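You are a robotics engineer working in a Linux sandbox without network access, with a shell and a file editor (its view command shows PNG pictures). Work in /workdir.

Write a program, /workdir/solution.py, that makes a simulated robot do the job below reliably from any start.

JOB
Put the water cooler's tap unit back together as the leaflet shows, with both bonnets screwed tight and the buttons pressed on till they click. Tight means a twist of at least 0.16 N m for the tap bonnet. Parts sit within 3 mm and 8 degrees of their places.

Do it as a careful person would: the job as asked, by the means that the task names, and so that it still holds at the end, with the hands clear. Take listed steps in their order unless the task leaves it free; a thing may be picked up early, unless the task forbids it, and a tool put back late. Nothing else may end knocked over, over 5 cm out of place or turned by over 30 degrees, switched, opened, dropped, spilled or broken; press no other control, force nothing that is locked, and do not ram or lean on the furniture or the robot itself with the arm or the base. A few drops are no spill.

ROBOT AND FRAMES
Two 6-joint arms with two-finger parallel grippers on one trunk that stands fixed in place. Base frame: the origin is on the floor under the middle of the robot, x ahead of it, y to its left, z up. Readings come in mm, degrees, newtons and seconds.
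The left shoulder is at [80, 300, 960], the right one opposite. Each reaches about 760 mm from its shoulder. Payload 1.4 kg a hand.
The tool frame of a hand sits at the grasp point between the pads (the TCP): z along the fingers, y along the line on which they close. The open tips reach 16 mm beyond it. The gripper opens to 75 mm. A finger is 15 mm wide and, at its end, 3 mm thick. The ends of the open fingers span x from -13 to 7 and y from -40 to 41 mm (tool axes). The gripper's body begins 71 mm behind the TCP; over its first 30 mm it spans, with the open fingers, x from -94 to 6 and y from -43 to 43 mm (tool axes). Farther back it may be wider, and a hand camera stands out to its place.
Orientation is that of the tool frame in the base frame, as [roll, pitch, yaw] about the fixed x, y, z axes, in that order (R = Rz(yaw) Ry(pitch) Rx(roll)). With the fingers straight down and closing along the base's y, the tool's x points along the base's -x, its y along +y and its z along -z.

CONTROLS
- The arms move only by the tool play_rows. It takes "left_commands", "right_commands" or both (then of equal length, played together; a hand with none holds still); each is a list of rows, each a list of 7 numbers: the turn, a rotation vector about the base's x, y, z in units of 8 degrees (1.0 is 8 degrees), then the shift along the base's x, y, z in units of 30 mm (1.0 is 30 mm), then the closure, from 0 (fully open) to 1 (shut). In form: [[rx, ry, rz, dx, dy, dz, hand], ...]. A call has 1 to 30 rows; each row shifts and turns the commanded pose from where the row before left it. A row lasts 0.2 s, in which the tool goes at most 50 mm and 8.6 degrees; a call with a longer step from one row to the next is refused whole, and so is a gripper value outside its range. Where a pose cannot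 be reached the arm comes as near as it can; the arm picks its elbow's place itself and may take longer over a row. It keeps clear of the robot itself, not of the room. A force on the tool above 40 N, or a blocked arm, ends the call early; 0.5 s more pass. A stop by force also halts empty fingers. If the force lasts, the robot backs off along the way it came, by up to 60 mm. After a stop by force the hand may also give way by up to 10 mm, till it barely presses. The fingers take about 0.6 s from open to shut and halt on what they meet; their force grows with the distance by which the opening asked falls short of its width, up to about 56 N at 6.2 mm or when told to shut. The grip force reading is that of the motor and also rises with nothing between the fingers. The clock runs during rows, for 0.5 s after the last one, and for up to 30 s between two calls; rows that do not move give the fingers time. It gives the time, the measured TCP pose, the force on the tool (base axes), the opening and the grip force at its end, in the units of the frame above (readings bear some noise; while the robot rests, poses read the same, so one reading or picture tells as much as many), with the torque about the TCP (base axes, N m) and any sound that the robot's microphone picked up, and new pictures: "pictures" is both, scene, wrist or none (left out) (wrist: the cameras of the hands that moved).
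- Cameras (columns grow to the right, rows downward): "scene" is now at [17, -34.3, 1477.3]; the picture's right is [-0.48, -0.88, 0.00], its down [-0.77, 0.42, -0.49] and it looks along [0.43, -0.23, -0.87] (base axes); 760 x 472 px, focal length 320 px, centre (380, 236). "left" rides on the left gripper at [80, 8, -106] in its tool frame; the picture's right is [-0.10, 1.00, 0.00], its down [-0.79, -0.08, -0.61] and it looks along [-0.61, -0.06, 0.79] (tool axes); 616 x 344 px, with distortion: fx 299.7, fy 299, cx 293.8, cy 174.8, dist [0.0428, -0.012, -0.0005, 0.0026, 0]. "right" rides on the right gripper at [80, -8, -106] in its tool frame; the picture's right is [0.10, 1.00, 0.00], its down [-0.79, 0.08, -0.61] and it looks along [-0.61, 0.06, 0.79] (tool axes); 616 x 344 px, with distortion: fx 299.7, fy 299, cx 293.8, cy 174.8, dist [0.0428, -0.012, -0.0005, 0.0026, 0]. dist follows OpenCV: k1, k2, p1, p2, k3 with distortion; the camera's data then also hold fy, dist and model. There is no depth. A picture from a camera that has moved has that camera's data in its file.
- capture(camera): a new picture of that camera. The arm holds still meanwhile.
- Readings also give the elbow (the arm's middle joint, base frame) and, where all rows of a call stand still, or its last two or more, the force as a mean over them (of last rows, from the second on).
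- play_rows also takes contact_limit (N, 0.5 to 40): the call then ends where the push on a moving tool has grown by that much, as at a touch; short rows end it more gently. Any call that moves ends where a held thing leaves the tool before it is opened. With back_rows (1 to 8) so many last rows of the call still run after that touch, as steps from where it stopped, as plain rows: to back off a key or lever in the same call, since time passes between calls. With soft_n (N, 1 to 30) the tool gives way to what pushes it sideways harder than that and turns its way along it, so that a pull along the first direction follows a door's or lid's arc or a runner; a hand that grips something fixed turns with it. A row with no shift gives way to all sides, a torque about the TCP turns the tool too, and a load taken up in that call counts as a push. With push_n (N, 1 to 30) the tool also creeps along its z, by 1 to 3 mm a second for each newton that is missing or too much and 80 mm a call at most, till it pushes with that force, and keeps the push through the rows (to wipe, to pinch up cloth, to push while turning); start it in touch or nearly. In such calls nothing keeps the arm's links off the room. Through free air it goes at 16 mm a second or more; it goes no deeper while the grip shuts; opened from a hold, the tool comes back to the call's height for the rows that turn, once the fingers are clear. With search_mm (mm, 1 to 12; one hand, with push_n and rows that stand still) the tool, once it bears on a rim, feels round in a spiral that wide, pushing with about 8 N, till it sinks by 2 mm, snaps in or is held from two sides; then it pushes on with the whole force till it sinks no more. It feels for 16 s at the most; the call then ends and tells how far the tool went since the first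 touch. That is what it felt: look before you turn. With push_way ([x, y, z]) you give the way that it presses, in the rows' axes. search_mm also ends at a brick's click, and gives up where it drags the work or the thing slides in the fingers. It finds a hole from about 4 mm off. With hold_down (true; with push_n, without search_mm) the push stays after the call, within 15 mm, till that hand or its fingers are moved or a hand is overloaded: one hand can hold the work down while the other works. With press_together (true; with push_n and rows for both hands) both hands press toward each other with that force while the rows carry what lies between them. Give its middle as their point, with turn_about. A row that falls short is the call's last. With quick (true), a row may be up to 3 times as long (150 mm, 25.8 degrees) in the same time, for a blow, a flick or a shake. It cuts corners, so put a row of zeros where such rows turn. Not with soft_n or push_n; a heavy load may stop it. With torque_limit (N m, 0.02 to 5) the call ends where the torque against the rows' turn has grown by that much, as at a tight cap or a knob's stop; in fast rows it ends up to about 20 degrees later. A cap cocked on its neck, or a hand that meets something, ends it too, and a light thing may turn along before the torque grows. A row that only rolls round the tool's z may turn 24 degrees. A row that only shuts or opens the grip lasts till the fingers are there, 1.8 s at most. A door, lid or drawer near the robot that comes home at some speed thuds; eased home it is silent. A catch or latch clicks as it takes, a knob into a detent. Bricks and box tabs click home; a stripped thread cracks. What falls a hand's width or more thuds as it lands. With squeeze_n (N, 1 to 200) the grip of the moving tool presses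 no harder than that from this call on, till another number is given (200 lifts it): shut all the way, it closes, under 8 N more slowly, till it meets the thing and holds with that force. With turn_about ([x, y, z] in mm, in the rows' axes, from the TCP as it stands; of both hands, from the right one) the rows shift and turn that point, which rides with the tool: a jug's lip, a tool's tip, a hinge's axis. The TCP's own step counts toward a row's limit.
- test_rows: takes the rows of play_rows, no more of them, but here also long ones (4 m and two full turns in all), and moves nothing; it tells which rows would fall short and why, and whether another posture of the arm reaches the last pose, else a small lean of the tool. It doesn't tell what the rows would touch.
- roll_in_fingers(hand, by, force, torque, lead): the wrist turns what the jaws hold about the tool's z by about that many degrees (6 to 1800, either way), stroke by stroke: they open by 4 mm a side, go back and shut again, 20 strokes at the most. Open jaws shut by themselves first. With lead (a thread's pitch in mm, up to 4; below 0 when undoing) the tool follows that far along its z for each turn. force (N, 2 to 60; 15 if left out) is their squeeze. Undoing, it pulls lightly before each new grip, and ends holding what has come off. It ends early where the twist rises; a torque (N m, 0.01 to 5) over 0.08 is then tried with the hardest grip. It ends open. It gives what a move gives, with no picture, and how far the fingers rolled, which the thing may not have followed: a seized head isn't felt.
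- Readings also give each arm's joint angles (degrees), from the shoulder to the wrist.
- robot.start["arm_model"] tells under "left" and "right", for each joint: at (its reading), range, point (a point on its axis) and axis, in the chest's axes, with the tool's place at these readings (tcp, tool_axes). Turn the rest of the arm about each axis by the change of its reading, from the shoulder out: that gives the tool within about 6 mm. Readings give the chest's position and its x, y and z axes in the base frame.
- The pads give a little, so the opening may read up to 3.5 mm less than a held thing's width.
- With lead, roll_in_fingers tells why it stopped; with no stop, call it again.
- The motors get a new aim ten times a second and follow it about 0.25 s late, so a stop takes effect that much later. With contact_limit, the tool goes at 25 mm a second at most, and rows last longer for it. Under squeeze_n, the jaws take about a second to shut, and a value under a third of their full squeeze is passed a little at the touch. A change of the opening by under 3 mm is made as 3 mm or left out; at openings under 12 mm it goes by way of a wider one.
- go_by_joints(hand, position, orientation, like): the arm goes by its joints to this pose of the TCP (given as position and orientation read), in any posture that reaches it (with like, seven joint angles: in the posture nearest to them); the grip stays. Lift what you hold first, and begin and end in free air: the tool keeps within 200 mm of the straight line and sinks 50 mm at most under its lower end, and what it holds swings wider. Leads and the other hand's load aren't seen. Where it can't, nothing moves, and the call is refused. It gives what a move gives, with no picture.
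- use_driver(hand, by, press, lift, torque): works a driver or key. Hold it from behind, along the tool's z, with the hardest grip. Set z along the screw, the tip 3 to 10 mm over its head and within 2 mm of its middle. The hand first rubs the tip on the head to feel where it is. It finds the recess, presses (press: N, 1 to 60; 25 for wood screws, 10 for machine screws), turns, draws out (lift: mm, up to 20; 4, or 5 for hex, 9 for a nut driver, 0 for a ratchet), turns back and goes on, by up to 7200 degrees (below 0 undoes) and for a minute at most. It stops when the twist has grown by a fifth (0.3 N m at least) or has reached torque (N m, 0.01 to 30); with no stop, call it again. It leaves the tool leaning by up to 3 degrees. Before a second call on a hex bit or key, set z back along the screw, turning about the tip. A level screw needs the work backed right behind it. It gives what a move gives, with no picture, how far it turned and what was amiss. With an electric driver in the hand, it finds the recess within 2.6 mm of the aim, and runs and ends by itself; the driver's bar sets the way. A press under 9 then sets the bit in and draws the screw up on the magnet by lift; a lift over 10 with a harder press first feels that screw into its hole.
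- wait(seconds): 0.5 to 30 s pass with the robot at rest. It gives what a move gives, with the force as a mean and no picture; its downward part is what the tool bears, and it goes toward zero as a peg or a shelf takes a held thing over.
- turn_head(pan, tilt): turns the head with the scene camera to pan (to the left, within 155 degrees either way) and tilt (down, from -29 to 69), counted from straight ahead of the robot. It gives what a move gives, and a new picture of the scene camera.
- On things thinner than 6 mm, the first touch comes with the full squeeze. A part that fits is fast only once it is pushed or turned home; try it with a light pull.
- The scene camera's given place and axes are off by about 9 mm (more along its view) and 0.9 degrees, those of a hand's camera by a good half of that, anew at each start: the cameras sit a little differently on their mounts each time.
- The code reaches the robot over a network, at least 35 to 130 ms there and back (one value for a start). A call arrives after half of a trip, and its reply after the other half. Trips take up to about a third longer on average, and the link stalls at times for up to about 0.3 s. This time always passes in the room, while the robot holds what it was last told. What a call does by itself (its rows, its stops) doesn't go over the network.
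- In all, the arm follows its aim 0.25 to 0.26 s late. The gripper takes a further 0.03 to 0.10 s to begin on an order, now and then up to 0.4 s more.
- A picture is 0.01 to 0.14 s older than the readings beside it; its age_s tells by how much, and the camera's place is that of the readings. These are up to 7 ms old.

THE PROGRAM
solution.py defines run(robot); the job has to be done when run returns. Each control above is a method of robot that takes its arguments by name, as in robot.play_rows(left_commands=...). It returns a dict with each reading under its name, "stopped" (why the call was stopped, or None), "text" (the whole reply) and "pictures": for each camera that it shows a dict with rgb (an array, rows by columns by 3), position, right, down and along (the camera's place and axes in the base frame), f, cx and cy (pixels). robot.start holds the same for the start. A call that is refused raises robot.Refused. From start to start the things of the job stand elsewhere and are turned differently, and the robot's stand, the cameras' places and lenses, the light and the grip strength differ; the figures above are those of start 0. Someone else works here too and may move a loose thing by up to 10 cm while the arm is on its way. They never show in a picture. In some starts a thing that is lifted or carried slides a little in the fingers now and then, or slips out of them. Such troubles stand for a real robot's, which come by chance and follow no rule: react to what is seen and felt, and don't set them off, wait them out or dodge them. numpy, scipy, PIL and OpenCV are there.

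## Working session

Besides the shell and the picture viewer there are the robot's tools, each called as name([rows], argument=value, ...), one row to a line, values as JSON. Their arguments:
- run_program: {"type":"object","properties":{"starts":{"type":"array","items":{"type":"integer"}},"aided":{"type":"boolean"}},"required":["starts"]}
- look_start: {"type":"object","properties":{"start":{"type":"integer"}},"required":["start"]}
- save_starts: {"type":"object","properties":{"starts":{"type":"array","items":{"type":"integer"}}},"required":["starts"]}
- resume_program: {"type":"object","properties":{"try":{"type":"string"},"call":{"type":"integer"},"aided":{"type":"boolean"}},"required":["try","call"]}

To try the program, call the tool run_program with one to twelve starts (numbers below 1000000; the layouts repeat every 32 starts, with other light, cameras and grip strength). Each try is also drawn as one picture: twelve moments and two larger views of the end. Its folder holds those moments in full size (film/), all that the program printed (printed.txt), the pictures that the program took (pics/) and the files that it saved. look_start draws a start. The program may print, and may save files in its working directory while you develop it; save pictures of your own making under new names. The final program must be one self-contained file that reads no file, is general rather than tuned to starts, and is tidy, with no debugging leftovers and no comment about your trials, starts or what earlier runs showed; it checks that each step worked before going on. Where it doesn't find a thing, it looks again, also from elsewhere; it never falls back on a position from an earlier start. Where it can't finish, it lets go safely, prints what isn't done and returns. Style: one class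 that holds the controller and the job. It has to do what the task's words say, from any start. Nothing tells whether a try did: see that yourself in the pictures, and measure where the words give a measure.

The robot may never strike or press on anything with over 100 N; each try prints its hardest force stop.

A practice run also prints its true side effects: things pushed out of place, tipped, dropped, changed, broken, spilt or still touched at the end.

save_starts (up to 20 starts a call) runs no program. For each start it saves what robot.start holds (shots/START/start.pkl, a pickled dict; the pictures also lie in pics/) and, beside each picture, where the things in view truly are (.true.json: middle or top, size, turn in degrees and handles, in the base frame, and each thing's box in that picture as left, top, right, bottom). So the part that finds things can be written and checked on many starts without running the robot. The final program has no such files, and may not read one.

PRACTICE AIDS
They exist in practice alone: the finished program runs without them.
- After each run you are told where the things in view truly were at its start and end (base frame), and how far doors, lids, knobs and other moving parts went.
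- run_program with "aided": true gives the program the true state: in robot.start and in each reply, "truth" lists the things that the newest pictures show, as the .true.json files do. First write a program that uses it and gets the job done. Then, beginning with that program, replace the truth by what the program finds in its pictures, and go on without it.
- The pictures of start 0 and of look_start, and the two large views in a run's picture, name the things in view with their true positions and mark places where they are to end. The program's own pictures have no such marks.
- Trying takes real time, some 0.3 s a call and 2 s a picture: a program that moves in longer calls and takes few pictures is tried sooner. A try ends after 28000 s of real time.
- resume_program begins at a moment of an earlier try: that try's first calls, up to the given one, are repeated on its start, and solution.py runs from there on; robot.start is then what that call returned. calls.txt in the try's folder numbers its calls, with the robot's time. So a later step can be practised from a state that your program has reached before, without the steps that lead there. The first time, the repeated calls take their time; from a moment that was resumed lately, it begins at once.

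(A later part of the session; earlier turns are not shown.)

```bash
cd /workdir; cat src/a_geom.py src/b_models.py
```

```text
"""Reassembles the tap unit of a water cooler with two soft arms and their cameras.

Lengths are in mm, angles in radians unless a name says otherwise, poses are 4 x 4 matrices.
"""
from itertools import product
from types import SimpleNamespace

import cv2
import numpy as np
from scipy.spatial import ConvexHull
from scipy.spatial.transform import Rotation

DEG = np.pi / 180
X, Y, Z = np.eye(3)
HANDS = ('left', 'right')
TABLE = 740.0


# ---------------------------------------------------------------- poses

def skew(v):
    return np.array([[0, -v[2], v[1]], [v[2], 0, -v[0]], [-v[1], v[0], 0]])


def turn(vector):
    """Pose that turns by a rotation vector."""
    angle, out = np.linalg.norm(vector), np.eye(4)
    if angle > 1e-12:
        k = skew(vector) / angle
        out[:3, :3] += np.sin(angle) * k + (1 - np.cos(angle)) * k @ k
    return out


def shift(x=0, y=0, z=0):
    out = np.eye(4)
    out[:3, 3] = x, y, z
    return out


def pose(rotation, position):
    out = shift(*position)
    out[:3, :3] = rotation[:3, :3]
    return out


def inverse(frame):
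    return pose(frame[:3, :3].T, -frame[:3, 3] @ frame[:3, :3])


def carry(frame, points):
    return np.asarray(points) @ frame[:3, :3].T + frame[:3, 3]


def rotation_vector(frame):
    return Rotation.from_matrix(frame[:3, :3]).as_rotvec()


def unit(v):
    return v / np.maximum(np.linalg.norm(v, axis=-1, keepdims=True), 1e-9)


def wrap(angle):
    return (angle + np.pi) % (2 * np.pi) - np.pi


def azimuth(v):
    return np.arctan2(v[1], v[0])


def tool_axes(heading, lean, roll=0.0):
    """Tool that points down, leant forward by lean along heading, then rolled about itself."""
    return turn(Z * heading) @ turn(Y * (np.pi - lean)) @ turn(Z * roll)


# ---------------------------------------------------------------- the arm

JOINT_AXES = np.array([Z, Y, Y, Y, X, Z])
LINKS = np.array([[0, 0, 0], [20, 0, 0], [0, 0, 264], [-60, 0, 245], [0, 0, 74], [0, 0, 0]])
WRIST_TO_TCP = np.array([44.0, 0, 166.2])
JOINT_LOW = np.array([-140, -85, 22, -86, -84, -115]) * DEG
JOINT_HIGH = np.array([140, 115, 170, 86, 84, 115]) * DEG


def forward(base, joints):
    """Frames of the six joints, then that of the tool."""
    frames = [shift(*base)]
    for link, axis, angle in zip(LINKS, JOINT_AXES, joints):
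        frames.append(frames[-1] @ pose(turn(axis * angle), link))
    return np.array(frames[1:] + [frames[-1] @ shift(*WRIST_TO_TCP)])


def joint_twists(frames, about):
    """Turn and shift of a point on the tool per radian of each joint, as columns."""
    axes = np.einsum('jab,jb->ja', frames[:6, :3, :3], JOINT_AXES)
    return np.vstack([axes.T, np.cross(axes, about - frames[:6, :3, 3]).T])


def backward(base, tool):
    """Joint angles for a tool pose, elbow up; NaN where it is out of reach."""
    wrist = carry(tool, -WRIST_TO_TCP) - base
    heading = azimuth(wrist)
    axes = turn(-Z * heading) @ tool
    pitch = np.arctan2(axes[0, 2], axes[2, 2]) % (2 * np.pi)
    out = np.hypot(*wrist[:2]) - LINKS[1, 0] - LINKS[4, 2] * np.sin(pitch)
    up = wrist[2] - LINKS[4, 2] * np.cos(pitch)
    upper, fore = np.linalg.norm(LINKS[2:4], axis=1)
    cosine = (out ** 2 + up ** 2 - upper ** 2 - fore ** 2) / (2 * upper * fore)
    if abs(cosine) > 1:
        return np.full(6, np.nan)
    bend = np.arccos(cosine)
    shoulder = np.arctan2(out, up) - np.arctan2(fore * np.sin(bend), upper + fore * cosine)
    elbow = bend - np.arctan2(LINKS[3, 0], LINKS[3, 2])
    return np.array([heading, shoulder, elbow, pitch - shoulder - elbow,
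                     -np.arcsin(np.clip(axes[1, 2], -1, 1)), np.arctan2(axes[1, 0], axes[1, 1])])


def slack(joints):
    """Angle left to the nearest joint limit; below zero for an impossible posture."""
    return np.nan_to_num(np.minimum(joints - JOINT_LOW, JOINT_HIGH - joints), nan=-1).min()


# ---------------------------------------------------------------- shapes

def ring(radius, z, sides=24):
    angle = np.arange(sides) * 2 * np.pi / sides
    return np.column_stack([np.cos(angle) * radius * 1.005, np.sin(angle) * radius * 1.005,
                            np.full(sides, z)])


def lathe(*profile, sides=24):
    """Corners of a round piece given as (radius, height) pairs."""
    return np.vstack([ring(radius, z, sides) for radius, z in profile])


def oblong(x, y, z, corner=0.0):
    """Outline of a level rectangle over the ranges x and y, with round corners."""
    points = []
    for quarter, (i, j) in enumerate(((1, 1), (0, 1), (0, 0), (1, 0))):
        for angle in (quarter + np.linspace(0, 1, 4 if corner else 1)) * np.pi / 2:
            points.append([x[i] + corner * (np.cos(angle) + 1 - 2 * i),
                           y[j] + corner * (np.sin(angle) + 1 - 2 * j), z])
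    return np.array(points, float)


def block(x, y, z, corner=0.0):
    return np.vstack([oblong(x, y, level, corner) for level in z])


def soft_block(x, y, z, radius):
    """Corners of a box whose edges are all rounded."""
    levels = []
    for angle in np.linspace(0, np.pi / 2, 4):
        inset, rise = radius * (1 - np.cos(angle)), radius * (1 - np.sin(angle))
        levels.append(block((x[0] + inset, x[1] - inset), (y[0] + inset, y[1] - inset),
                            (z[0] + rise, z[1] - rise), radius - inset + 0.01))
    return np.vstack(levels)


def closed(line):
    return np.vstack([line, line[:1]])


def convex(corners):
    hull, middle = ConvexHull(corners), (corners.min(0) + corners.max(0)) / 2
    return SimpleNamespace(corners=corners, hull=hull, planes=np.unique(hull.equations.round(4), axis=0),
                           middle=middle, radius=np.linalg.norm(corners - middle, axis=1).max())


def shape(solids, lines=(), blanks=(), walls=None):
    """Model of convex solids, which show edges, marked lines, and blanks, which show none.

    A hollow thing gives the walls that really take up room and hide other things.
    """
    pieces, ends, faces, first = [convex(corners) for corners in [*solids, *blanks]], [], [], 0
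    for piece in pieces[:len(solids)]:
        planes = piece.hull.equations
        for k, near in enumerate(piece.hull.neighbors.T):
            real = (near > np.arange(len(near))) & ((planes * planes[near])[:, :3].sum(1) < 0.9999)
            ends.append(np.delete(piece.hull.simplices, k, axis=1)[real] + first)
            faces.append(np.stack([planes[real], planes[near[real]]], axis=1))
        first += len(piece.corners)
    for line in lines:
        ends.append(np.arange(len(line) - 1)[:, None] + [first, first + 1])
        faces.append(np.tile([0, 0, 0, 1.0], (len(line) - 1, 2, 1)))
        first += len(line)
    corners, faces = np.vstack([*solids, *lines, *blanks]), np.vstack(faces)
    middle = (corners.min(0) + corners.max(0)) / 2
    return SimpleNamespace(pieces=pieces, walls=[convex(wall) for wall in walls] if walls else pieces,
                           corners=corners, ends=np.vstack(ends), faces=faces, middle=middle,
                           sharp=(faces[:, 0, :3] * faces[:, 1, :3]).sum(1) < 0.65,
                           radius=np.linalg.norm(corners - middle, axis=1).max())


def skin(pieces, spacing):
    """Points spread over the surface of convex pieces."""
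    points = []
    for piece in pieces:
        for a, b, c in piece.corners[piece.hull.simplices]:
            count = int(2 * max(np.linalg.norm([a - b, b - c, c - a], axis=1)) / spacing) + 1
            u, v = np.mgrid[:count + 1, :count + 1].reshape(2, -1, 1) / count
            points.append((a + u * (b - a) + v * (c - a))[(u + v)[:, 0] < 1.001])
    points = np.vstack(points)
    points = points[np.argsort(-np.linalg.norm(points - points.mean(0), axis=1))]
    return points[np.unique(np.floor(points / spacing).astype(int), axis=0, return_index=True)[1]]


def bounds(frame, corners):
    """Obstacle round the corners: its inverse pose, half sizes and the radius of its upright edges."""
    middle, half = (corners.min(0) + corners.max(0)) / 2, np.ptp(corners, axis=0) / 2
    is_round = np.linalg.norm((corners - middle)[:, :2], axis=1).max() < 1.05 * half[:2].min()
    return np.r_[inverse(frame @ shift(*middle))[:3].ravel(), half, half[:2].min() * is_round]


def distances(obstacles, points):
    """Signed distance from each obstacle to each point."""
    back, corner = obstacles[:, :12].reshape(-1, 3, 4), obstacles[:, 15:]
    x, y, z = (np.abs(back[..., :3] @ points.T + back[..., 3:]) - obstacles[:, 12:15, None]).swapaxes(0, 1)
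    x, y = x + corner, y + corner
    flat = np.hypot(x.clip(0), y.clip(0)) + np.maximum(x, y).clip(max=0) - corner
    return np.hypot(flat.clip(0), z.clip(0)) + np.maximum(flat, z).clip(max=0)


def hidden(pieces, eye, points, margin):
    """Which points the pieces, grown by margin, hide from the eye."""
    out, rays = np.zeros(len(points), bool), eye - points
    length = np.maximum((rays ** 2).sum(1), 1e-9)
    for piece in pieces:
        along = np.clip(((piece.middle - points) * rays).sum(1) / length, 0, 1)
        miss = np.linalg.norm(points + along[:, None] * rays - piece.middle, axis=1)
        near = np.flatnonzero((miss < piece.radius + margin) & ~out)
        if len(near):
            height = points[near] @ piece.planes[:, :3].T + piece.planes[:, 3] - margin
            rate = rays[near] @ piece.planes[:, :3].T
            crossing = -height / np.where(np.abs(rate) < 1e-9, 1e-9, rate)
            enter = np.where(rate <= -1e-9, crossing, 0).max(1).clip(0)
            leave = np.where(rate <= -1e-9, 1, crossing).min(1).clip(max=1)
            out[near] = enter < leave
    return out


# ---------------------------------------------------------------- pictures

def camera_pose(picture):
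    axes = np.array([picture['right'], picture['down'], picture['along']], float).T
    return pose(Rotation.from_matrix(axes).as_matrix(), picture['position'])


def lens_of(picture):
    return SimpleNamespace(focal=np.array([picture['f'], picture.get('fy', picture['f'])]),
                           centre=np.array([picture['cx'], picture['cy']]),
                           dist=np.array(picture.get('dist', np.zeros(5)), float),
                           size=np.array(picture['rgb'].shape[1::-1]))


def bend_rays(lens, flat):
    x, y = flat.T
    k1, k2, p1, p2, k3 = lens.dist
    r2 = np.minimum(x * x + y * y, 2.5)
    radial = 1 + r2 * (k1 + r2 * (k2 + r2 * k3))
    return np.column_stack([x * radial + 2 * p1 * x * y + p2 * (r2 + 2 * x * x),
                            y * radial + p1 * (r2 + 2 * y * y) + 2 * p2 * x * y])


def project(lens, points):
    """Pixels of points given in the camera's frame."""
    flat = np.clip(points[:, :2] / np.maximum(points[:, 2:], 1), -5, 5)
    return bend_rays(lens, flat) * lens.focal + lens.centre


def rays_of(lens, pixels):
    seen = (np.reshape(pixels, (-1, 2)) - lens.centre) / lens.focal
    flat = seen.copy()
    for _ in range(5):
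        flat += seen - bend_rays(lens, flat)
    return np.column_stack([flat, np.ones(len(flat))])


def in_picture(lens, pixels, border):
    return ((pixels > border) & (pixels < lens.size - 1 - border)).all(-1)


def sample(image, pixels):
    grid = pixels.astype(np.float32).reshape(len(pixels), -1, 2)
    values = cv2.remap(image, grid, None, cv2.INTER_LINEAR, borderMode=cv2.BORDER_REPLICATE)
    return values.reshape(pixels.shape[:-1] + image.shape[2:])


def outline(model, lens, placed, spacing):
    """Points along the edges that a model shows to a camera, with the edges' directions."""
    eye = inverse(placed)[:3, 3]
    front = model.faces[..., :3] @ eye + model.faces[..., 3] > 0
    rim = front[:, 0] != front[:, 1]
    edges = np.flatnonzero(rim | (model.sharp & front.all(1)))
    start, end = model.corners[model.ends[edges].T]
    depth = np.maximum(np.linalg.norm((start + end) / 2 - eye, axis=1), 40)
    across = np.linalg.norm(np.cross(end - start, unit((start + end) / 2 - eye)), axis=1)
    steps = np.r_[0, np.cumsum(across * lens.focal[0] / depth / spacing)]
    marks = np.arange(0.5, steps[-1])
    which = np.searchsorted(steps, marks) - 1
    share = (marks - steps[which]) / np.diff(steps)[which]
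    points = start[which] + share[:, None] * (end - start)[which]
    way = unit(end - start)[which]
    outward = model.faces[edges[which], :, :3].sum(1) * rim[edges[which], None]
    way[(np.cross(way, points - eye) * outward).sum(1) < 0] *= -1
    return SimpleNamespace(points=points, way=way, rim=rim[edges[which]], edge=edges[which], share=share)


def subset(record, keep):
    return SimpleNamespace(**{name: value[keep] for name, value in vars(record).items()})


def pixel_rates(lens, camera, points):
    """How the pixels of world points move with a twist (turn about the origin, shift)."""
    local = carry(inverse(camera), points)
    rates = np.zeros((len(points), 2, 3))
    rates[:, 0, 0] = rates[:, 1, 1] = 1
    rates[:, :, 2] = -local[:, :2] / local[:, 2:]
    rates = (rates * lens.focal[:, None] / local[:, 2, None, None]) @ camera[:3, :3].T
    return np.concatenate([np.cross(points[:, None], rates), rates], axis=2)


def edge_image(rgb):
    """Picture in which changes of hue count for more than shadows, scaled by its grain."""
    image = cv2.GaussianBlur(rgb.astype(np.float32), (0, 0), 0.6)
    red, green, blue = cv2.split(image)
    image = cv2.merge([(red + green + blue) / 3, 0.8 * (red - green), 0.6 * (blue - (red + green) / 2)])
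    grain = np.median(np.linalg.norm(image[:, 2:] - image[:, :-2], axis=2))
    return image / max(grain, 1.0)


def find_edges(image, pixels, normals, reach):
    """Offset along each normal to the likeliest edge within reach, and that edge's strength."""
    steps = np.arange(-np.ceil(reach) - 1.5, np.ceil(reach) + 1.6, 0.5)
    tangents = normals[:, ::-1] * [1, -1]
    grid = (pixels[:, None, None] + steps[:, None, None] * normals[:, None, None]
            + np.array([-1.2, 0, 1.2])[:, None] * tangents[:, None, None])
    profile = sample(image, grid).mean(2)
    slope, steps = np.linalg.norm(profile[:, 4:] - profile[:, :-4], axis=2), steps[2:-2]
    before, here, after = slope[:, :-2], slope[:, 1:-1], slope[:, 2:]
    merit = (here >= before) * (here > after) * np.sqrt(here) * np.exp(-0.7 * (steps[1:-1] / reach) ** 2)
    rows, best = np.arange(len(pixels)), merit.argmax(1)
    before, here, after = before[rows, best], here[rows, best], after[rows, best]
    offset = steps[1:-1][best] + 0.25 * (after - before) / np.maximum(2 * here - before - after, 1e-6)
    found = merit[rows, best] > 0
    return np.where(found, offset, 0), here * found


def edge_maps(image):
    """For eight directions, how clearly an edge with that normal runs through each pixel."""
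    dx, dy = (cv2.Sobel(image, cv2.CV_32F, *order) / 4 for order in ((1, 0), (0, 1)))
    a, b = (cv2.GaussianBlur(v.sum(2), (0, 0), 0.8) for v in (dx * dx - dy * dy, 2 * dx * dy))
    power = cv2.GaussianBlur((dx * dx + dy * dy).sum(2), (0, 0), 0.8)
    clear = np.hypot(a, b) + 1e-6
    strength = clear / (power + 2.0) * power ** 0.25 / (power ** 0.25 + 1)
    return [strength * np.maximum((a * np.cos(t) + b * np.sin(t)) / clear, 0).astype(np.float32) ** 2
            for t in np.arange(8, dtype=np.float32) * np.float32(np.pi / 4)]


# ---------------------------------------------------------------- models
# A thing's origin is the middle of its foot, z up. The unit's origin is under its pan's middle,
# x towards its back wall.

TAP_SPACING, TAP_TOP = 52.1, 178.0


def finger_shape(side):
    outer = np.array([[6.3, 0.6, 15.9], [7.3, 2.2, 12.4], [5.9, 7.7, -9.6], [6.5, 9.7, -17.6],
                      [6.3, 16.3, -32.6], [6.3, 21, -43.6]])
    inner = np.array([[-2.2, 0, 15.6], [-7.4, 0, 12.4], [-20.7, 0.2, -2.6], [-34.7, 1.25, -17.6],
                      [-46.5, 2, -30.6], [-52, 2.6, -35.6]])
    cuts = np.stack([outer, inner, outer * [1, 0, 1] + inner * Y, inner + 2.5 * Y], axis=1)
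    blanks = [np.vstack(cuts[:3]), np.vstack(cuts[2:]),
              np.vstack([cuts[5], block((-94, 6.5), (2, 25.5), (-71, -53))])]
    return shape([], [np.vstack([outer[::-1], inner]) * [1, side, 1]], [b * [1, side, 1] for b in blanks])


def unit_shape():
    solids = [soft_block((-48.3, 81.7), (-100, 100), (-20, 12.2), 3.3),
              soft_block((46, 80.2), (-95.3, 95.3), (0, 168.1), 6)]
    lines = [oblong((-29.8, 29.8), (-85.8, 85.8), 17.8), oblong((-33.9, 33.9), (-89.9, 89.9), 17.8)]
    blanks = []
    for side in (1, -1):
        tap = shift(y=side * TAP_SPACING)
        solids += [carry(tap, lathe((13, 151.9), (13.3, TAP_TOP))),
                   carry(tap, lathe((4.1, 131.9), (6.5, 153), sides=16))]
        lines += [carry(tap, ring(9.3, TAP_TOP)), carry(tap, ring(13.1, 159))]
        blanks.append(carry(tap @ shift(z=160) @ turn(Y * np.pi / 2), lathe((6.5, 12), (6.5, 48), sides=8)))
    return shape(solids, [closed(line) for line in lines], blanks)


def pan_shape():
    walls = [block((-29, 29), (-85, 85), (0, 2))]
    for side in (1, -1):
        walls += [block((26.7 * side, 29 * side), (-85, 85), (0, 23.5)),
                  block((-29, 29), (82.7 * side, 85 * side), (0, 23.5))]
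    body = np.vstack([oblong((-28.3, 28.3), (-84.2, 84.2), 0, 4.5), oblong((-29, 29), (-85, 85), 23.5, 4.5)])
    return shape([body], [closed(oblong((-26.7, 26.7), (-82.7, 82.7), 23.5, 3))], walls=walls)


def grille_shape():
    slots = [oblong((-18.9, 18.9), (side * (18 + 9 * k) - 1.85, side * (18 + 9 * k) + 1.85), 9)
             for k in range(7) for side in (1, -1)]
    lines = [closed(line) for line in [ring(6, 9), oblong((-29.1, 29.1), (-85.2, 85.2), 9, 5.3), *slots]]
    return shape([], lines, [block((-29, 29), (-85, 85), (7, 9), 5.3), block((-26, 26), (-82, 82), (0, 7))])


FINGERS = [finger_shape(side) for side in (1, -1)]
PALM = shape([block((-94, 6), (-37, 37), (-91, -66)), block((-87, -1), (-43, 43), (-91, -71)),
              block((-93, -70), (-15, 15), (-109, -91)), lathe((28, -150), (28, -91), sides=12) - 44 * X])
STALK = shape([block((-17, 72), (-12, 12), (-126, -115)),
               np.array([[x, y, z] for x, z in ((80, -103), (98, -118), (85, -134), (67, -120)) for y in (-21, 21)], float)])
UNIT = unit_shape()
MAT = shape([], [closed(oblong((-223.5, 91.5), (-380, 380), 0))])
SHAPES = {
    'pan': pan_shape(),
    'float': shape([lathe((10.9, 0), (10.9, 13.6)), lathe((5, 13), (5, 21.2), (3.5, 23.7), sides=16)]),
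    'grille': grille_shape(),
    'seal': shape([lathe((7.4, 0), (8.7, 2), (9.05, 21.8))], [closed(ring(3.35, 21.8))]),
    'plunger': shape([lathe((8.55, 11), (8.55, 14.9)), lathe((3.5, 14), (3.5, 50.2), (2.3, 52.9), sides=16),
                      lathe((1.9, 0), (2.9, 2.6), (2.9, 12), sides=16)]),
    'spring': shape([lathe((5.8, -0.2), (6.35, 1), (6.35, 16), (5.5, 17.3))]),
    'bonnet': shape([lathe((17.3, 0), (17.3, 41.7), (14.7, 46), sides=32)],
                    [closed(ring(14.4, 0)), closed(ring(4.2, 46))]),
    'button': shape([lathe((12.85, 0), (12.8, 13.1), (11.25, 15), (5, 16.7))]),
}

# Balls that cover the arm up to the gripper: joint, centre in that joint's frame, radius.
ARM_BALLS = np.array([[1, 0, 0, z, 48] for z in range(0, 265, 44)]
                     + [[2, -min(z, 60), 0, z, 40] for z in range(35, 246, 35)]
                     + [[3, -50, 0, 35, 38], [3, -55, 0, 74, 42], [4, 0, 0, -5, 42], [4, 0, 0, 30, 30]], float)
MOUNT_PLATE = block((-200, 172), (-405, 405), (798, 864))
HEAD_POST = block((-60, 60), (-45, 45), (860, 1500))
# Kept clear, in the mat's frame: the table, the wall, the leaflet and its stand, the next workplaces.
SURROUNDINGS = [(np.eye(4), block((-260, 400), (-1500, 1500), (-60, 0))),
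                (np.eye(4), block((285, 400), (-1500, 1500), (0, 900))),
                (np.eye(4), block((100, 300), (-213, 213), (0, 100))),
                (shift(98, 0, 100) @ turn(Y * 29 * DEG), block((0, 120), (-214, 214), (0, 306))),
                (np.eye(4), block((-110, 60), (455, 1200), (0, 205))),
                (np.eye(4), block((-260, 300), (440, 1200), (0, 15))),
                (np.eye(4), block((-260, 58), (-1200, -447), (0, 135))),
                (np.eye(4), block((90, 300), (-1200, -490), (0, 400)))]


def arm_balls(frames):
    joints = frames[ARM_BALLS[:, 0].astype(int)]
    return np.einsum('nab,nb->na', joints[:, :3, :3], ARM_BALLS[:, 1:4]) + joints[:, :3, 3]


DRIFT = np.array([0.12, 0.12, 0.12, 0.25, 0.3, 0.25]) * DEG
STIFFNESS = np.array([80, 80, 80, 10, 10, 10]) * 1000.0
FRICTION = np.array([0.22, 0.55, 0.45, 0.36, 0.3, 0.3]) * DEG


def grasp(spot, lean, width, spin=0.0, depth=11.0, merit=0.0):
    """Tool pose in a part's frame, leant by lean degrees, with the fingers reaching down to spot."""
    frame = tool_axes(spin * DEG, lean * DEG) @ shift(z=-depth)
    frame[:3, 3] += np.array(spot) - Z * carry(frame, FINGERS[0].pieces[0].corners)[:, 2].min()
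    return SimpleNamespace(hold=frame, width=width, lean=lean, merit=merit)


def round_grasps(low, width, leans, best):
    return [grasp((0, 0, low), lean, width, merit=-abs(lean - best) / 10) for lean in leans]


LEANS = (-20, 0, 15, 25, 35, 42, 48, 53)
SIDE_LEANS = (-52, -45, -35, -20, 0, 20, 35, 45, 52)
GRASPS = {
    'pan': [grasp((x, 83.8, 12), lean, 2.3) for x in (-12, 0) for lean in SIDE_LEANS]
    + [grasp((-27.8, y, 12), lean, 2.3, 90) for y in (-68, -40, 0, 40, 68) for lean in SIDE_LEANS],
    'float': round_grasps(14.5, 10, LEANS, 50),
    'grille': [grasp((0, y, 2.5), lean, 58, 90) for y in (0, 30, 55, 73) for lean in SIDE_LEANS],
    'seal': round_grasps(14.5, 18, LEANS, 40),
    'plunger': round_grasps(32, 7, LEANS + (65,), 40),
    'spring': round_grasps(5, 12.7, LEANS, 40),
    'bonnet': [grasp((0, 0, 18), lean, 34.6, depth=7, merit=-abs(lean - 70) / 20)
               for lean in (*range(40, 141, 10), *range(-140, -39, 10))],
    'button': round_grasps(3, 25.6, LEANS, 40) + round_grasps(7, 25.6, (56,), 20),
}
# Height of each part's foot in the unit, and how far it sinks from first touch to there.
SEATS = {'pan': (12.2, 6), 'float': (14.5, 4), 'grille': (28.7, 10), 'seal': (166, 12), 'plunger': (177, 11),
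         'spring': (192, 38), 'bonnet': (168, 62), 'button': (218, 12)}
PAD = np.array([0, 0, 11.0])
TRAY_KINDS = ('pan', 'float', 'grille')
SQUEEZE = {'pan': 200, 'float': 20, 'grille': 200, 'seal': 20, 'plunger': 25, 'spring': 12, 'bonnet': 200, 'button': 200}
```

```bash
cd /workdir; cat src/c_see.py src/d_move.py
```

```text
class TapUnitJob:
    """Controller and job. One Kalman filter holds the arms' errors and every thing's pose."""

    # ------------------------------------------------------------ what is known

    def set_up_beliefs(self, start):
        self.state, self.doubt, self.things = np.zeros(0), np.zeros((0, 0)), []
        self.head = self.add_thing('head', None, None, np.eye(4), [0] * 7)
        self.eye = self.add_thing('scene', None, self.head, np.eye(4), [0.8 * DEG] * 3 + [7, 7, 10, 0.006])
        self.hands = [self.add_hand(name, side, start) for name, side in zip(HANDS, (1, -1))]

    def add_states(self, spreads):
        first, count = len(self.state), len(spreads)
        self.state = np.r_[self.state, np.zeros(count)]
        self.doubt = np.pad(self.doubt, (0, count))
        self.doubt[first:, first:] = np.diag(np.square(spreads))
        return np.arange(first, first + count)

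    def add_thing(self, name, model, parent, frame, spreads):
        """Its states: turn and shift in the parent's axes, and the bias of its outline or lens."""
        thing = SimpleNamespace(name=name, model=model, parent=parent, frame=frame, known=model is not None,
                                states=self.add_states(spreads), arm=False)
        self.things.append(thing)
        return thing

    def add_hand(self, name, side, start):
        """Its states: a fixed error of each joint's reading, then one that drifts with the posture."""
        hand = SimpleNamespace(name=name, side=side, base=np.array([60, 300 * side, 960.0]), arm=True,
                               states=self.add_states([2.2 * DEG] * 6 + list(DRIFT)), held=None)
        reading = self.tool_reading(hand, start)
        hand.joints, hand.opening = backward(hand.base, reading), start[name + '_opening']
        mount = inverse(reading) @ camera_pose(start['pictures'][name])
        hand.mount = mount
        hand.camera = self.add_thing(name, None, hand, mount, [0.5 * DEG] * 3 + [4, 4, 5.5, 0.004])
        hand.fingers = [self.add_thing('finger', model, hand, np.eye(4), [0, 0, 0, 0, 0.15, 0, 0])
                        for model in FINGERS]
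        for model in (PALM, STALK):
            self.add_thing('body', model, hand, np.eye(4), [0] * 7)
        self.note_posture(hand, reading, hand.opening)
        return hand

    @staticmethod
    def tool_reading(hand, reply):
        axes = Rotation.from_euler('xyz', reply[hand.name + '_orientation'], degrees=True).as_matrix()
        return pose(axes, reply[hand.name + '_position'])

    def note_posture(self, hand, reading, opening):
        joints = backward(hand.base, reading)
        if np.isnan(joints).any():
            joints = hand.joints
        moved = np.abs(joints - hand.joints)
        keep = np.exp(-np.linalg.norm(moved) / (60 * DEG) - 0.04 * np.minimum(moved / (0.3 * DEG), 1))
        drift = hand.states[6:]
        self.state[drift] *= keep
        self.doubt[drift] *= keep[:, None]
        self.doubt[:, drift] *= keep
        self.doubt[drift, drift] += (1 - keep ** 2) * DRIFT ** 2
        hand.joints, hand.opening = joints, opening
        for finger, side in zip(hand.fingers, (1, -1)):
            finger.frame = shift(y=side * opening / 2)

    def joint_error(self, hand):
        return self.state[hand.states].reshape(2, 6).sum(0)

    def true_joints(self, hand):
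        return hand.joints + self.joint_error(hand)

    def where(self, thing):
        if thing is None:
            return np.eye(4)
        if thing.arm:
            return forward(thing.base, self.true_joints(thing))[-1]
        return self.where(thing.parent) @ self.local(thing)

    def local(self, thing):
        change = self.state[thing.states]
        return pose(turn(change[:3]) @ thing.frame, thing.frame[:3, 3] + change[3:6])

    def twists(self, thing):
        """How a thing's true pose changes with the states."""
        if thing is None:
            return np.zeros((6, len(self.state)))
        if thing.arm:
            out = self.twists(None)
            out[:, thing.states] = np.tile(joint_twists(forward(thing.base, self.true_joints(thing)), 0), 2)
            return out
        out, axes = self.twists(thing.parent), self.where(thing.parent)[:3, :3]
        out[:3, thing.states[:3]] = out[3:, thing.states[3:6]] = axes
        out[3:, thing.states[:3]] = skew(self.where(thing)[:3, 3]) @ axes
        return out

    def put(self, thing, parent, frame, turns, shifts, about=None):
        """Believe afresh that a thing is at this world pose and rides with this parent."""
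        thing.parent, thing.frame, thing.known = parent, inverse(self.where(parent)) @ frame, True
        self.state[thing.states] = self.doubt[thing.states] = self.doubt[:, thing.states] = 0
        self.doubt[thing.states[6], thing.states[6]] = 0.2 ** 2
        self.loosen(thing, turns, shifts, about)

    def loosen(self, thing, turns, shifts, about=None):
        """Adds doubt: turns in degrees about a point, and shifts, both in the parent's frame."""
        spread = np.eye(6)
        if about is not None:
            spread[3:, :3] = skew(about - self.local(thing)[:3, 3])
        spread = spread * np.r_[np.ones(3) * turns * DEG, np.ones(3) * shifts]
        self.doubt[np.ix_(thing.states[:6], thing.states[:6])] += spread @ spread.T

    # ------------------------------------------------------------ fitting models to pictures

    def open_view(self, name, picture):
        if name == 'scene':
            camera, self.head.frame = self.eye, camera_pose(picture)
        else:
            hand = self.hands[HANDS.index(name)]
            camera = hand.camera
            self.note_posture(hand, camera_pose(picture) @ inverse(hand.mount), hand.opening)
        return SimpleNamespace(camera=camera, rgb=picture['rgb'], given=lens_of(picture),
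                               image=edge_image(picture['rgb']), maps={})

    def lens(self, view):
        zoom = 1 + self.state[view.camera.states[6]]
        return SimpleNamespace(**{**vars(view.given), 'focal': view.given.focal * zoom})

    def pixels(self, view, points):
        local = carry(inverse(self.where(view.camera)), np.reshape(points, (-1, 3)))
        return np.where(local[:, 2:] > 15, project(self.lens(view), local), -100)

    def covered(self, view, points, owner=None):
        """Which world points lie behind a known thing or an arm."""
        eye, out = self.where(view.camera)[:3, 3], np.zeros(len(points), bool)
        for thing in self.things:
            if thing.known and not (thing.model is STALK and thing.parent is view.camera.parent):
                back = inverse(self.where(thing))
                pieces, margin = (thing.model.pieces, -0.25) if thing is owner else (thing.model.walls, 0.8)
                out[~out] = hidden(pieces, carry(back, eye), carry(back, points[~out]), margin)
        for hand in self.hands:
            if view.camera is not hand.camera:
                rays, centres = (eye - points)[:, None], arm_balls(forward(hand.base, self.true_joints(hand)))
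                along = (((centres - points[:, None]) * rays).sum(2) / (rays ** 2).sum(2)).clip(0, 1)
                miss = np.linalg.norm(points[:, None] + along[..., None] * rays - centres, axis=2)
                out |= (miss < ARM_BALLS[:, 4]).any(1)
        return out

    def trace(self, view, thing):
        """Edge points of a thing that the picture should show."""
        frame, lens = self.where(thing), self.lens(view)
        placed = inverse(self.where(view.camera)) @ frame
        marks = outline(thing.model, lens, placed, 2.5 if thing.model.radius < 80 else 4.0)
        points = carry(frame, marks.points)
        marks = subset(marks, in_picture(lens, self.pixels(view, points), 4) & (points[:, 2] > TABLE - 3))
        return subset(marks, ~self.covered(view, carry(frame, marks.points), thing))

    def linearise(self, view, group, traces):
        """Pixels and normals of traced edges, and how they move: pixels = rates @ gains @ states."""
        camera, lens, own = self.where(view.camera), self.lens(view), self.twists(view.camera)
        pixels, normals, rates, gains = [], [], [], []
        for number, (thing, marks) in enumerate(zip(group, traces)):
            frame = self.where(thing)
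            points = carry(frame, marks.points)
            here = self.pixels(view, points)
            normal = unit(self.pixels(view, points + 0.1 * marks.way @ frame[:3, :3].T) - here)[:, ::-1] * [1, -1]
            rate = np.zeros((len(points), 2, 8 * len(group)))
            rate[:, :, 8 * number:8 * number + 8] = np.dstack([
                pixel_rates(lens, camera, points), normal * marks.rim[:, None], here - lens.centre])
            gain = np.vstack([self.twists(thing) - own, np.zeros((2, len(self.state)))])
            gain[6, thing.states[6]] = gain[7, view.camera.states[6]] = 1
            for pile, item in zip((pixels, normals, rates, gains), (here, normal, rate, gain)):
                pile.append(item)
        return [np.concatenate(pile) for pile in (pixels, normals, rates, gains)]

    def blurred_maps(self, view, blur):
        if not view.maps:
            view.maps[0] = edge_maps(view.image)
        if blur not in view.maps:
            view.maps[blur] = np.array([(cv2.GaussianBlur(m, (0, 0), blur) - cv2.blur(m, (8 * blur + 1,) * 2))
                                        * np.sqrt(blur) for m in view.maps[0]])
        return view.maps[blur]

    def search(self, view, group, traces):
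        """Anneal random guesses over all that the doubt allows; gives the best change of state."""
        pixels, normals, rates, gains = self.linearise(view, group, traces)
        some = np.linspace(0, len(pixels) - 1, min(len(pixels), 220)).astype(int)
        pixels, rates = pixels[some], rates[some]
        bins = np.round(np.arctan2(normals[some, 1], normals[some, 0]) * 8 / np.pi).astype(int) % 8
        values, vectors = np.linalg.eigh(self.doubt)
        root = vectors * np.sqrt(values.clip(0))
        moves, sizes, ways = np.linalg.svd(rates.reshape(2 * len(pixels), -1) @ gains @ root, full_matrices=False)
        count = min(int((sizes > 0.8 * np.sqrt(len(pixels))).sum()), 8)
        if not count:
            return 0
        moves, spread = (moves * sizes)[:, :count].T.astype(np.float32), sizes[:count] / np.sqrt(len(pixels))
        random = np.random.default_rng(0)
        guesses = 1.2 * random.standard_normal((int(np.clip(60 * np.prod(spread.clip(1.5) / 1.5), 400, 8000)), count))
        for blur in (4, 4, 2, 2, 1, 1, 1)[0 if spread[0] > 6 else 2:]:
            spots = (pixels + 0.5 + (guesses @ moves).reshape(len(guesses), -1, 2)).astype(int).clip(0, view.given.size - 1)
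            merit = self.blurred_maps(view, blur)[bins, spots[..., 1], spots[..., 0]].mean(1)
            best = guesses[np.argsort(0.002 * (guesses ** 2).sum(1) - merit)[:15 * blur]]
            step = np.minimum(0.6 * blur / spread, 0.6)
            guesses = np.vstack([best, np.repeat(best, 20, 0) + step * random.standard_normal((20 * len(best), count))])
        return root @ ways[:count].T @ best[0]

    def fit(self, view, group, need=0.55):
        """Match things to a picture; learn from it if the share of edges found reaches need."""
        traces = [self.trace(view, thing) for thing in group]
        if sum(len(marks.points) for marks in traces) < 12:
            return None
        prior = self.state.copy()
        self.state += self.search(view, group, traces)
        for reach in (3.0, 2.0, 1.6):
            if reach > 2:
                traces = [self.trace(view, thing) for thing in group]
            pixels, normals, rates, gains = self.linearise(view, group, traces)
            if len(pixels) < 12:
                self.state = prior
                return None
            offsets, strength = find_edges(view.image, pixels, normals, reach)
            rates, spread = np.einsum('na,nak->nk', normals, rates), self.doubt @ gains.T
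            wanted, left = offsets + rates @ gains @ (self.state - prior), offsets
            trust = strength ** 4 / (strength ** 4 + 2.5 ** 4) / 0.8 ** 2
            for scale in (reach / 2, reach / 3, reach / 3):
                weighted = rates.T * trust / (1 + (left / scale) ** 2) ** 2
                gain = spread @ np.linalg.inv(np.eye(len(gains)) + weighted @ rates @ gains @ spread)
                self.state = prior + gain @ weighted @ wanted
                left = wanted - rates @ gains @ (self.state - prior)
        support = np.mean((np.abs(left) < 0.8) & (strength > 1.6))
        self.report_fit(view, group, pixels, normals, offsets, left, strength, support)
        if support < need:
            self.state = prior
        else:
            self.doubt -= gain @ weighted @ rates @ spread.T
            self.doubt = (self.doubt + self.doubt.T) / 2
        return support

    def report_fit(self, *details):
        pass

    # ------------------------------------------------------------ room to move

    def obstacles(self, hand, without=()):
        """All that this hand's arm must not touch."""
        mat = self.where(self.mat)
        boxes = [bounds(mat @ frame, corners) for frame, corners in SURROUNDINGS]
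        boxes += [bounds(np.eye(4), MOUNT_PLATE), bounds(np.eye(4), HEAD_POST)]
        for thing in self.things:
            if thing.known and thing.parent is not hand and not any(thing is other for other in without):
                frame = self.where(thing)
                boxes += [bounds(frame, piece.corners) for piece in thing.model.walls]
        other = self.other(hand)
        for centre, radius in zip(arm_balls(forward(other.base, self.true_joints(other))), ARM_BALLS[:, 4]):
            boxes.append(bounds(shift(*centre), lathe((radius, -radius), (radius, radius), sides=4)))
        return np.array(boxes)

    def other(self, hand):
        return self.hands[hand is self.hands[0]]

    def hand_points(self, opening, load=None, grasp=None):
        """Surface of the hand and its load in the tool's frame, each point with the room it needs."""
        tip, rest, palm = self.skins['hand']
        finger = np.vstack([tip, rest]) + [0, opening / 2, 0, 0]
        points = [finger, finger * [1, -1, 1, 1], palm]
        if load is not None:
            surface = carry(self.local(load) if grasp is None else grasp, self.skins[load.kind])
            points.append(np.pad(surface, ((0, 0), (0, 1))))
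        return np.vstack(points)

    def clearance(self, hand, joints, points, obstacles, enough=40.0):
        frames = forward(hand.base, joints)
        arm = (distances(obstacles, arm_balls(frames)[3:]) - ARM_BALLS[3:, 4]).min()
        middle = (points[:, :3].min(0) + points[:, :3].max(0)) / 2
        size = np.linalg.norm(points[:, :3] - middle, axis=1).max()
        near = distances(obstacles, carry(frames[-1], [middle]))[:, 0] < size + enough
        if arm < 0 or not near.any():
            return min(arm, enough)
        return min(arm, enough, (distances(obstacles[near], carry(frames[-1], points[:, :3])) - points[:, 3]).min())

    def reach(self, hand, frame):
        """True joint angles for a tool pose, or None."""
        joints = backward(hand.base, frame)
        return joints if slack(joints - self.joint_error(hand)) > 0 else None

    def way_is_free(self, hand, start, goal, points, obstacles, margins):
        """Walks a straight line of joint angles in strides that the clearance allows."""
        sweep = max(np.abs(goal - start) @ [750, 750, 500, 320, 250, 130], 1)
        share = 0
        while share < 1:
            need = min(margins[0] + 0.08 * share * sweep, margins[1] + 0.08 * (1 - share) * sweep, 22)
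            room = self.clearance(hand, start + share * (goal - start), points, obstacles, 70)
            if room < need:
                return False
            share += max(1.5 * (room - need), 12) / sweep
        return True

    def find_way(self, hand, goal):
        """Corners of a free way from the present joint angles to the goal, or None."""
        start, obstacles = self.true_joints(hand), self.obstacles(hand)
        points, random = self.hand_points(hand.opening, hand.held), np.random.default_rng(1)
        ends = [self.clearance(hand, joints, points, obstacles) - 3 for joints in (start, goal)]
        if self.way_is_free(hand, start, goal, points, obstacles, ends):
            return [goal]
        trees = [[([start], ends[0])], [([goal], ends[1])]]
        for attempt in range(500):
            mine, theirs = trees[attempt % 2], trees[1 - attempt % 2]
            path, margin = mine[random.integers(len(mine)) if attempt > 30 else 0]
            via = path[-1] + random.uniform(0, 0.7) * (theirs[0][0][0] - path[-1])
            via = via + (random.normal(0, [12, 14, 14, 20, 12, 15]) - [0, 14, 8, 0, 0, 0]) * DEG * random.uniform(0.3, 1.6)
            if (slack(via) < 3 * DEG or self.clearance(hand, via, points, obstacles) < 25
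                    or not self.way_is_free(hand, path[-1], via, points, obstacles, (margin, 22))):
                continue
            mine.append((path + [via], 22))
            for rest, last in sorted(theirs, key=lambda node: len(node[0]) + np.linalg.norm(node[0][-1] - via))[:4]:
                if self.way_is_free(hand, via, rest[-1], points, obstacles, (22, last)):
                    way = path + [via] + rest[::-1]
                    return (way[::-1] if attempt % 2 else way)[1:]
        return None

    # ------------------------------------------------------------ moving

    def set_up_motion(self, start):
        def padded(points, room):
            return np.pad(points, ((0, 0), (0, 1)), constant_values=room)

        tip, *rest = FINGERS[0].pieces
        self.skins = {kind: skin(model.walls, 10 if model.radius > 50 else 6) for kind, model in SHAPES.items()}
        self.skins['hand'] = padded(skin([tip], 4), 0), padded(skin(rest, 10), 1), padded(skin(PALM.pieces + STALK.pieces, 12), 2)
        for hand in self.hands:
            hand.command, hand.closure = self.tool_reading(hand, start), 0.0
            hand.sag, hand.friction = np.zeros(6), FRICTION.copy()
        self.reply = start

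    def take_reply(self, reply):
        self.reply = reply
        for hand in self.hands:
            self.note_posture(hand, self.tool_reading(hand, reply), reply[hand.name + '_opening'])
        return reply

    def play(self, hand, aims, **options):
        """Sends joint aims as rows. Returns whether all of them ran."""
        steps, last = [], backward(hand.base, hand.command)
        for aim in aims:
            count = int(np.nan_to_num(np.abs(aim - last) @ [750, 750, 500, 250, 200, 320]) / 100) + 1
            steps += list(np.linspace(np.where(np.isnan(last), aim, last), aim, count + 1)[1:])
            last = aim
        rows = []
        for aim in steps:
            frame = forward(hand.base, aim)[-1]
            row = np.r_[rotation_vector(frame @ inverse(hand.command)) / DEG / 8, (frame - hand.command)[:3, 3] / 30]
            parts = int(max(np.linalg.norm(row[:3]), np.linalg.norm(row[3:]) / 1.5)) + 1
            rows += [[*map(float, row / parts), hand.closure]] * parts
            hand.command = frame
        self.sounds = ''
        for first in range(0, len(rows), 30):
            reply = self.take_reply(self.robot.play_rows(**{hand.name + '_commands': rows[first:first + 30]}, **options))
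            self.sounds += str(reply.get('sound', ''))
            if reply['stopped'] or 'commanded pose is now' in reply['text'] or 'out of reach' in reply['text']:
                hand.command = self.tool_reading(hand, reply)
                return False
        return True

    def follow(self, hand, path, learn=0.4, force=None, **options):
        """Runs along true joint angles, leading each joint by its friction and by the force wanted."""
        path = np.array([self.true_joints(hand), *path])
        steps = np.diff(path, axis=0)
        way = np.tanh(steps / (0.03 * DEG)) * (np.ptp(path, axis=0) > 0.1 * DEG)
        aims = path[1:] - self.joint_error(hand) + hand.sag + way * hand.friction
        if force is not None:
            aims += force * np.linspace(0, 1, len(aims) + 1)[1:, None]
        aims = aims.clip(JOINT_LOW - 2 * DEG, JOINT_HIGH + 2 * DEG)
        done = self.play(hand, aims, **options)
        if done and learn:
            lag = aims[-1] - hand.joints - hand.sag - way[-1] * hand.friction
            lag = lag.clip(-DEG, DEG) * (np.abs(way[-1]) > 0.9)
            hand.sag += learn * lag
            hand.friction = (hand.friction + 0.12 * lag * way[-1]).clip(0.4 * FRICTION, 2.2 * FRICTION)
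        return done

    def travel(self, hand, frame):
        """Goes to a tool pose by a free way. Returns whether it got there."""
        goal = self.reach(hand, frame)
        way = None if goal is None else self.find_way(hand, goal)
        if way is None:
            return False
        path, last = [], self.true_joints(hand)
        for corner in way:
            count = int(np.abs(corner - last) @ [750, 750, 500, 250, 200, 320] / (45 if hand.held else 70)) + 2
            eased = (1 - np.cos(np.linspace(0, np.pi, count + 1)[1:, None])) / 2
            path, last = path + list(last + (0.6 * eased + 0.4 * np.linspace(0, 1, count + 1)[1:, None]) * (corner - last)), corner
        return self.follow(hand, path, learn=0.6)

    def line(self, hand, goal, start=None, about=(0, 0, 0), stride=6.0):
        """Joint angles along a straight line of a point on the tool."""
        start = self.where(hand) if start is None else start
        first, last = carry(start, about), carry(goal, about)
        spin = rotation_vector(goal @ inverse(start))
        count = int(max(np.linalg.norm(last - first), 90 * np.linalg.norm(spin)) / stride) + 1
        return [backward(hand.base, pose(turn(share * spin) @ start, first + share * (last - first))
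                         @ shift(*-np.array(about))) for share in np.linspace(0, 1, count + 1)[1:]]

    def glide(self, hand, goal, about=(0, 0, 0), stride=6.0, **options):
        path = self.line(hand, goal, about=about, stride=stride)
        return not np.isnan(path).any() and self.follow(hand, path, **options)

    def miss(self, hand, goal, about):
        here = self.where(hand)
        return np.r_[rotation_vector(goal @ inverse(here)), carry(goal, about) - carry(here, about)]

    def nudge(self, hand, goal, about, allowed, **options):
        """Small move with as few joints as will do, since each joint that slips adds its own error."""
        joints, scale = self.true_joints(hand), np.array(allowed) * [DEG, DEG, DEG, 1, 1, 1]
        frames = forward(hand.base, joints)
        rates = joint_twists(frames, carry(frames[-1], about)) / scale[:, None]
        wanted, options_by_cost = self.miss(hand, goal, about) / scale, []
        for pattern in range(1, 64):
            used = pattern >> np.arange(6) & 1 > 0
            step = np.zeros(6)
            step[used] = np.linalg.lstsq(rates[:, used], wanted, rcond=1e-4)[0]
            scatter = used * np.where(np.abs(step) < 0.25 * DEG, 0.17, 0.12) * DEG
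            cost = ((rates @ step - wanted) ** 2).sum() + ((rates * scatter) ** 2).sum()
            options_by_cost.append((cost + 100 * (slack(hand.joints + step) < -DEG), pattern, step))
        step = min(options_by_cost)[2]
        count = int(np.linalg.norm(wanted[3:] * scale[3:]) / 5) + 1
        return self.follow(hand, joints + np.linspace(0, 1, count + 1)[1:, None] * step, **options)

    def settle(self, hand, goal, about=(0, 0, 0), allowed=(1, 1, 1.5, 0.7, 0.7, 1), tries=8):
        """Nudges till the tool's turn (degrees) and a point's place miss by no more than allowed."""
        scale = np.array(allowed) * [DEG, DEG, DEG, 1, 1, 1]
        for attempt in range(tries + 1):
            miss = np.abs(self.miss(hand, goal, about) / scale).max()
            if miss < 1 + 0.06 * attempt:
                return True
            if attempt == tries or not self.nudge(hand, goal, about, allowed):
                return False

    def set_opening(self, hand, opening, **options):
        hand.closure = float(np.clip(1 - opening / 75, 0, 1))
        rows = [[0.0] * 6 + [hand.closure]] * 2
        return self.take_reply(self.robot.play_rows(**{hand.name + '_commands': rows}, **options))

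    def look(self, camera):
        return self.open_view(camera.name, self.robot.capture(camera=camera.name)['pictures'][camera.name])

    def viewpoints(self, hand, target, distance, leans, swings, rolls=(0,)):
        """Tool poses within reach that show the target just clear of the fingers, with the line of sight."""
        camera = self.local(hand.camera)
        ray = camera[:3, :3] @ unit(np.array([0, -0.18, 1]))
        for lean, swing, roll in product(leans, swings, rolls):
            axes = tool_axes(azimuth(target - hand.base) + swing * DEG, lean * DEG, roll * DEG)
            frame = pose(axes, target - carry(axes, camera[:3, 3] + distance * ray))
            joints = self.reach(hand, frame)
            if joints is not None:
                yield frame, joints, carry(axes, ray)
```

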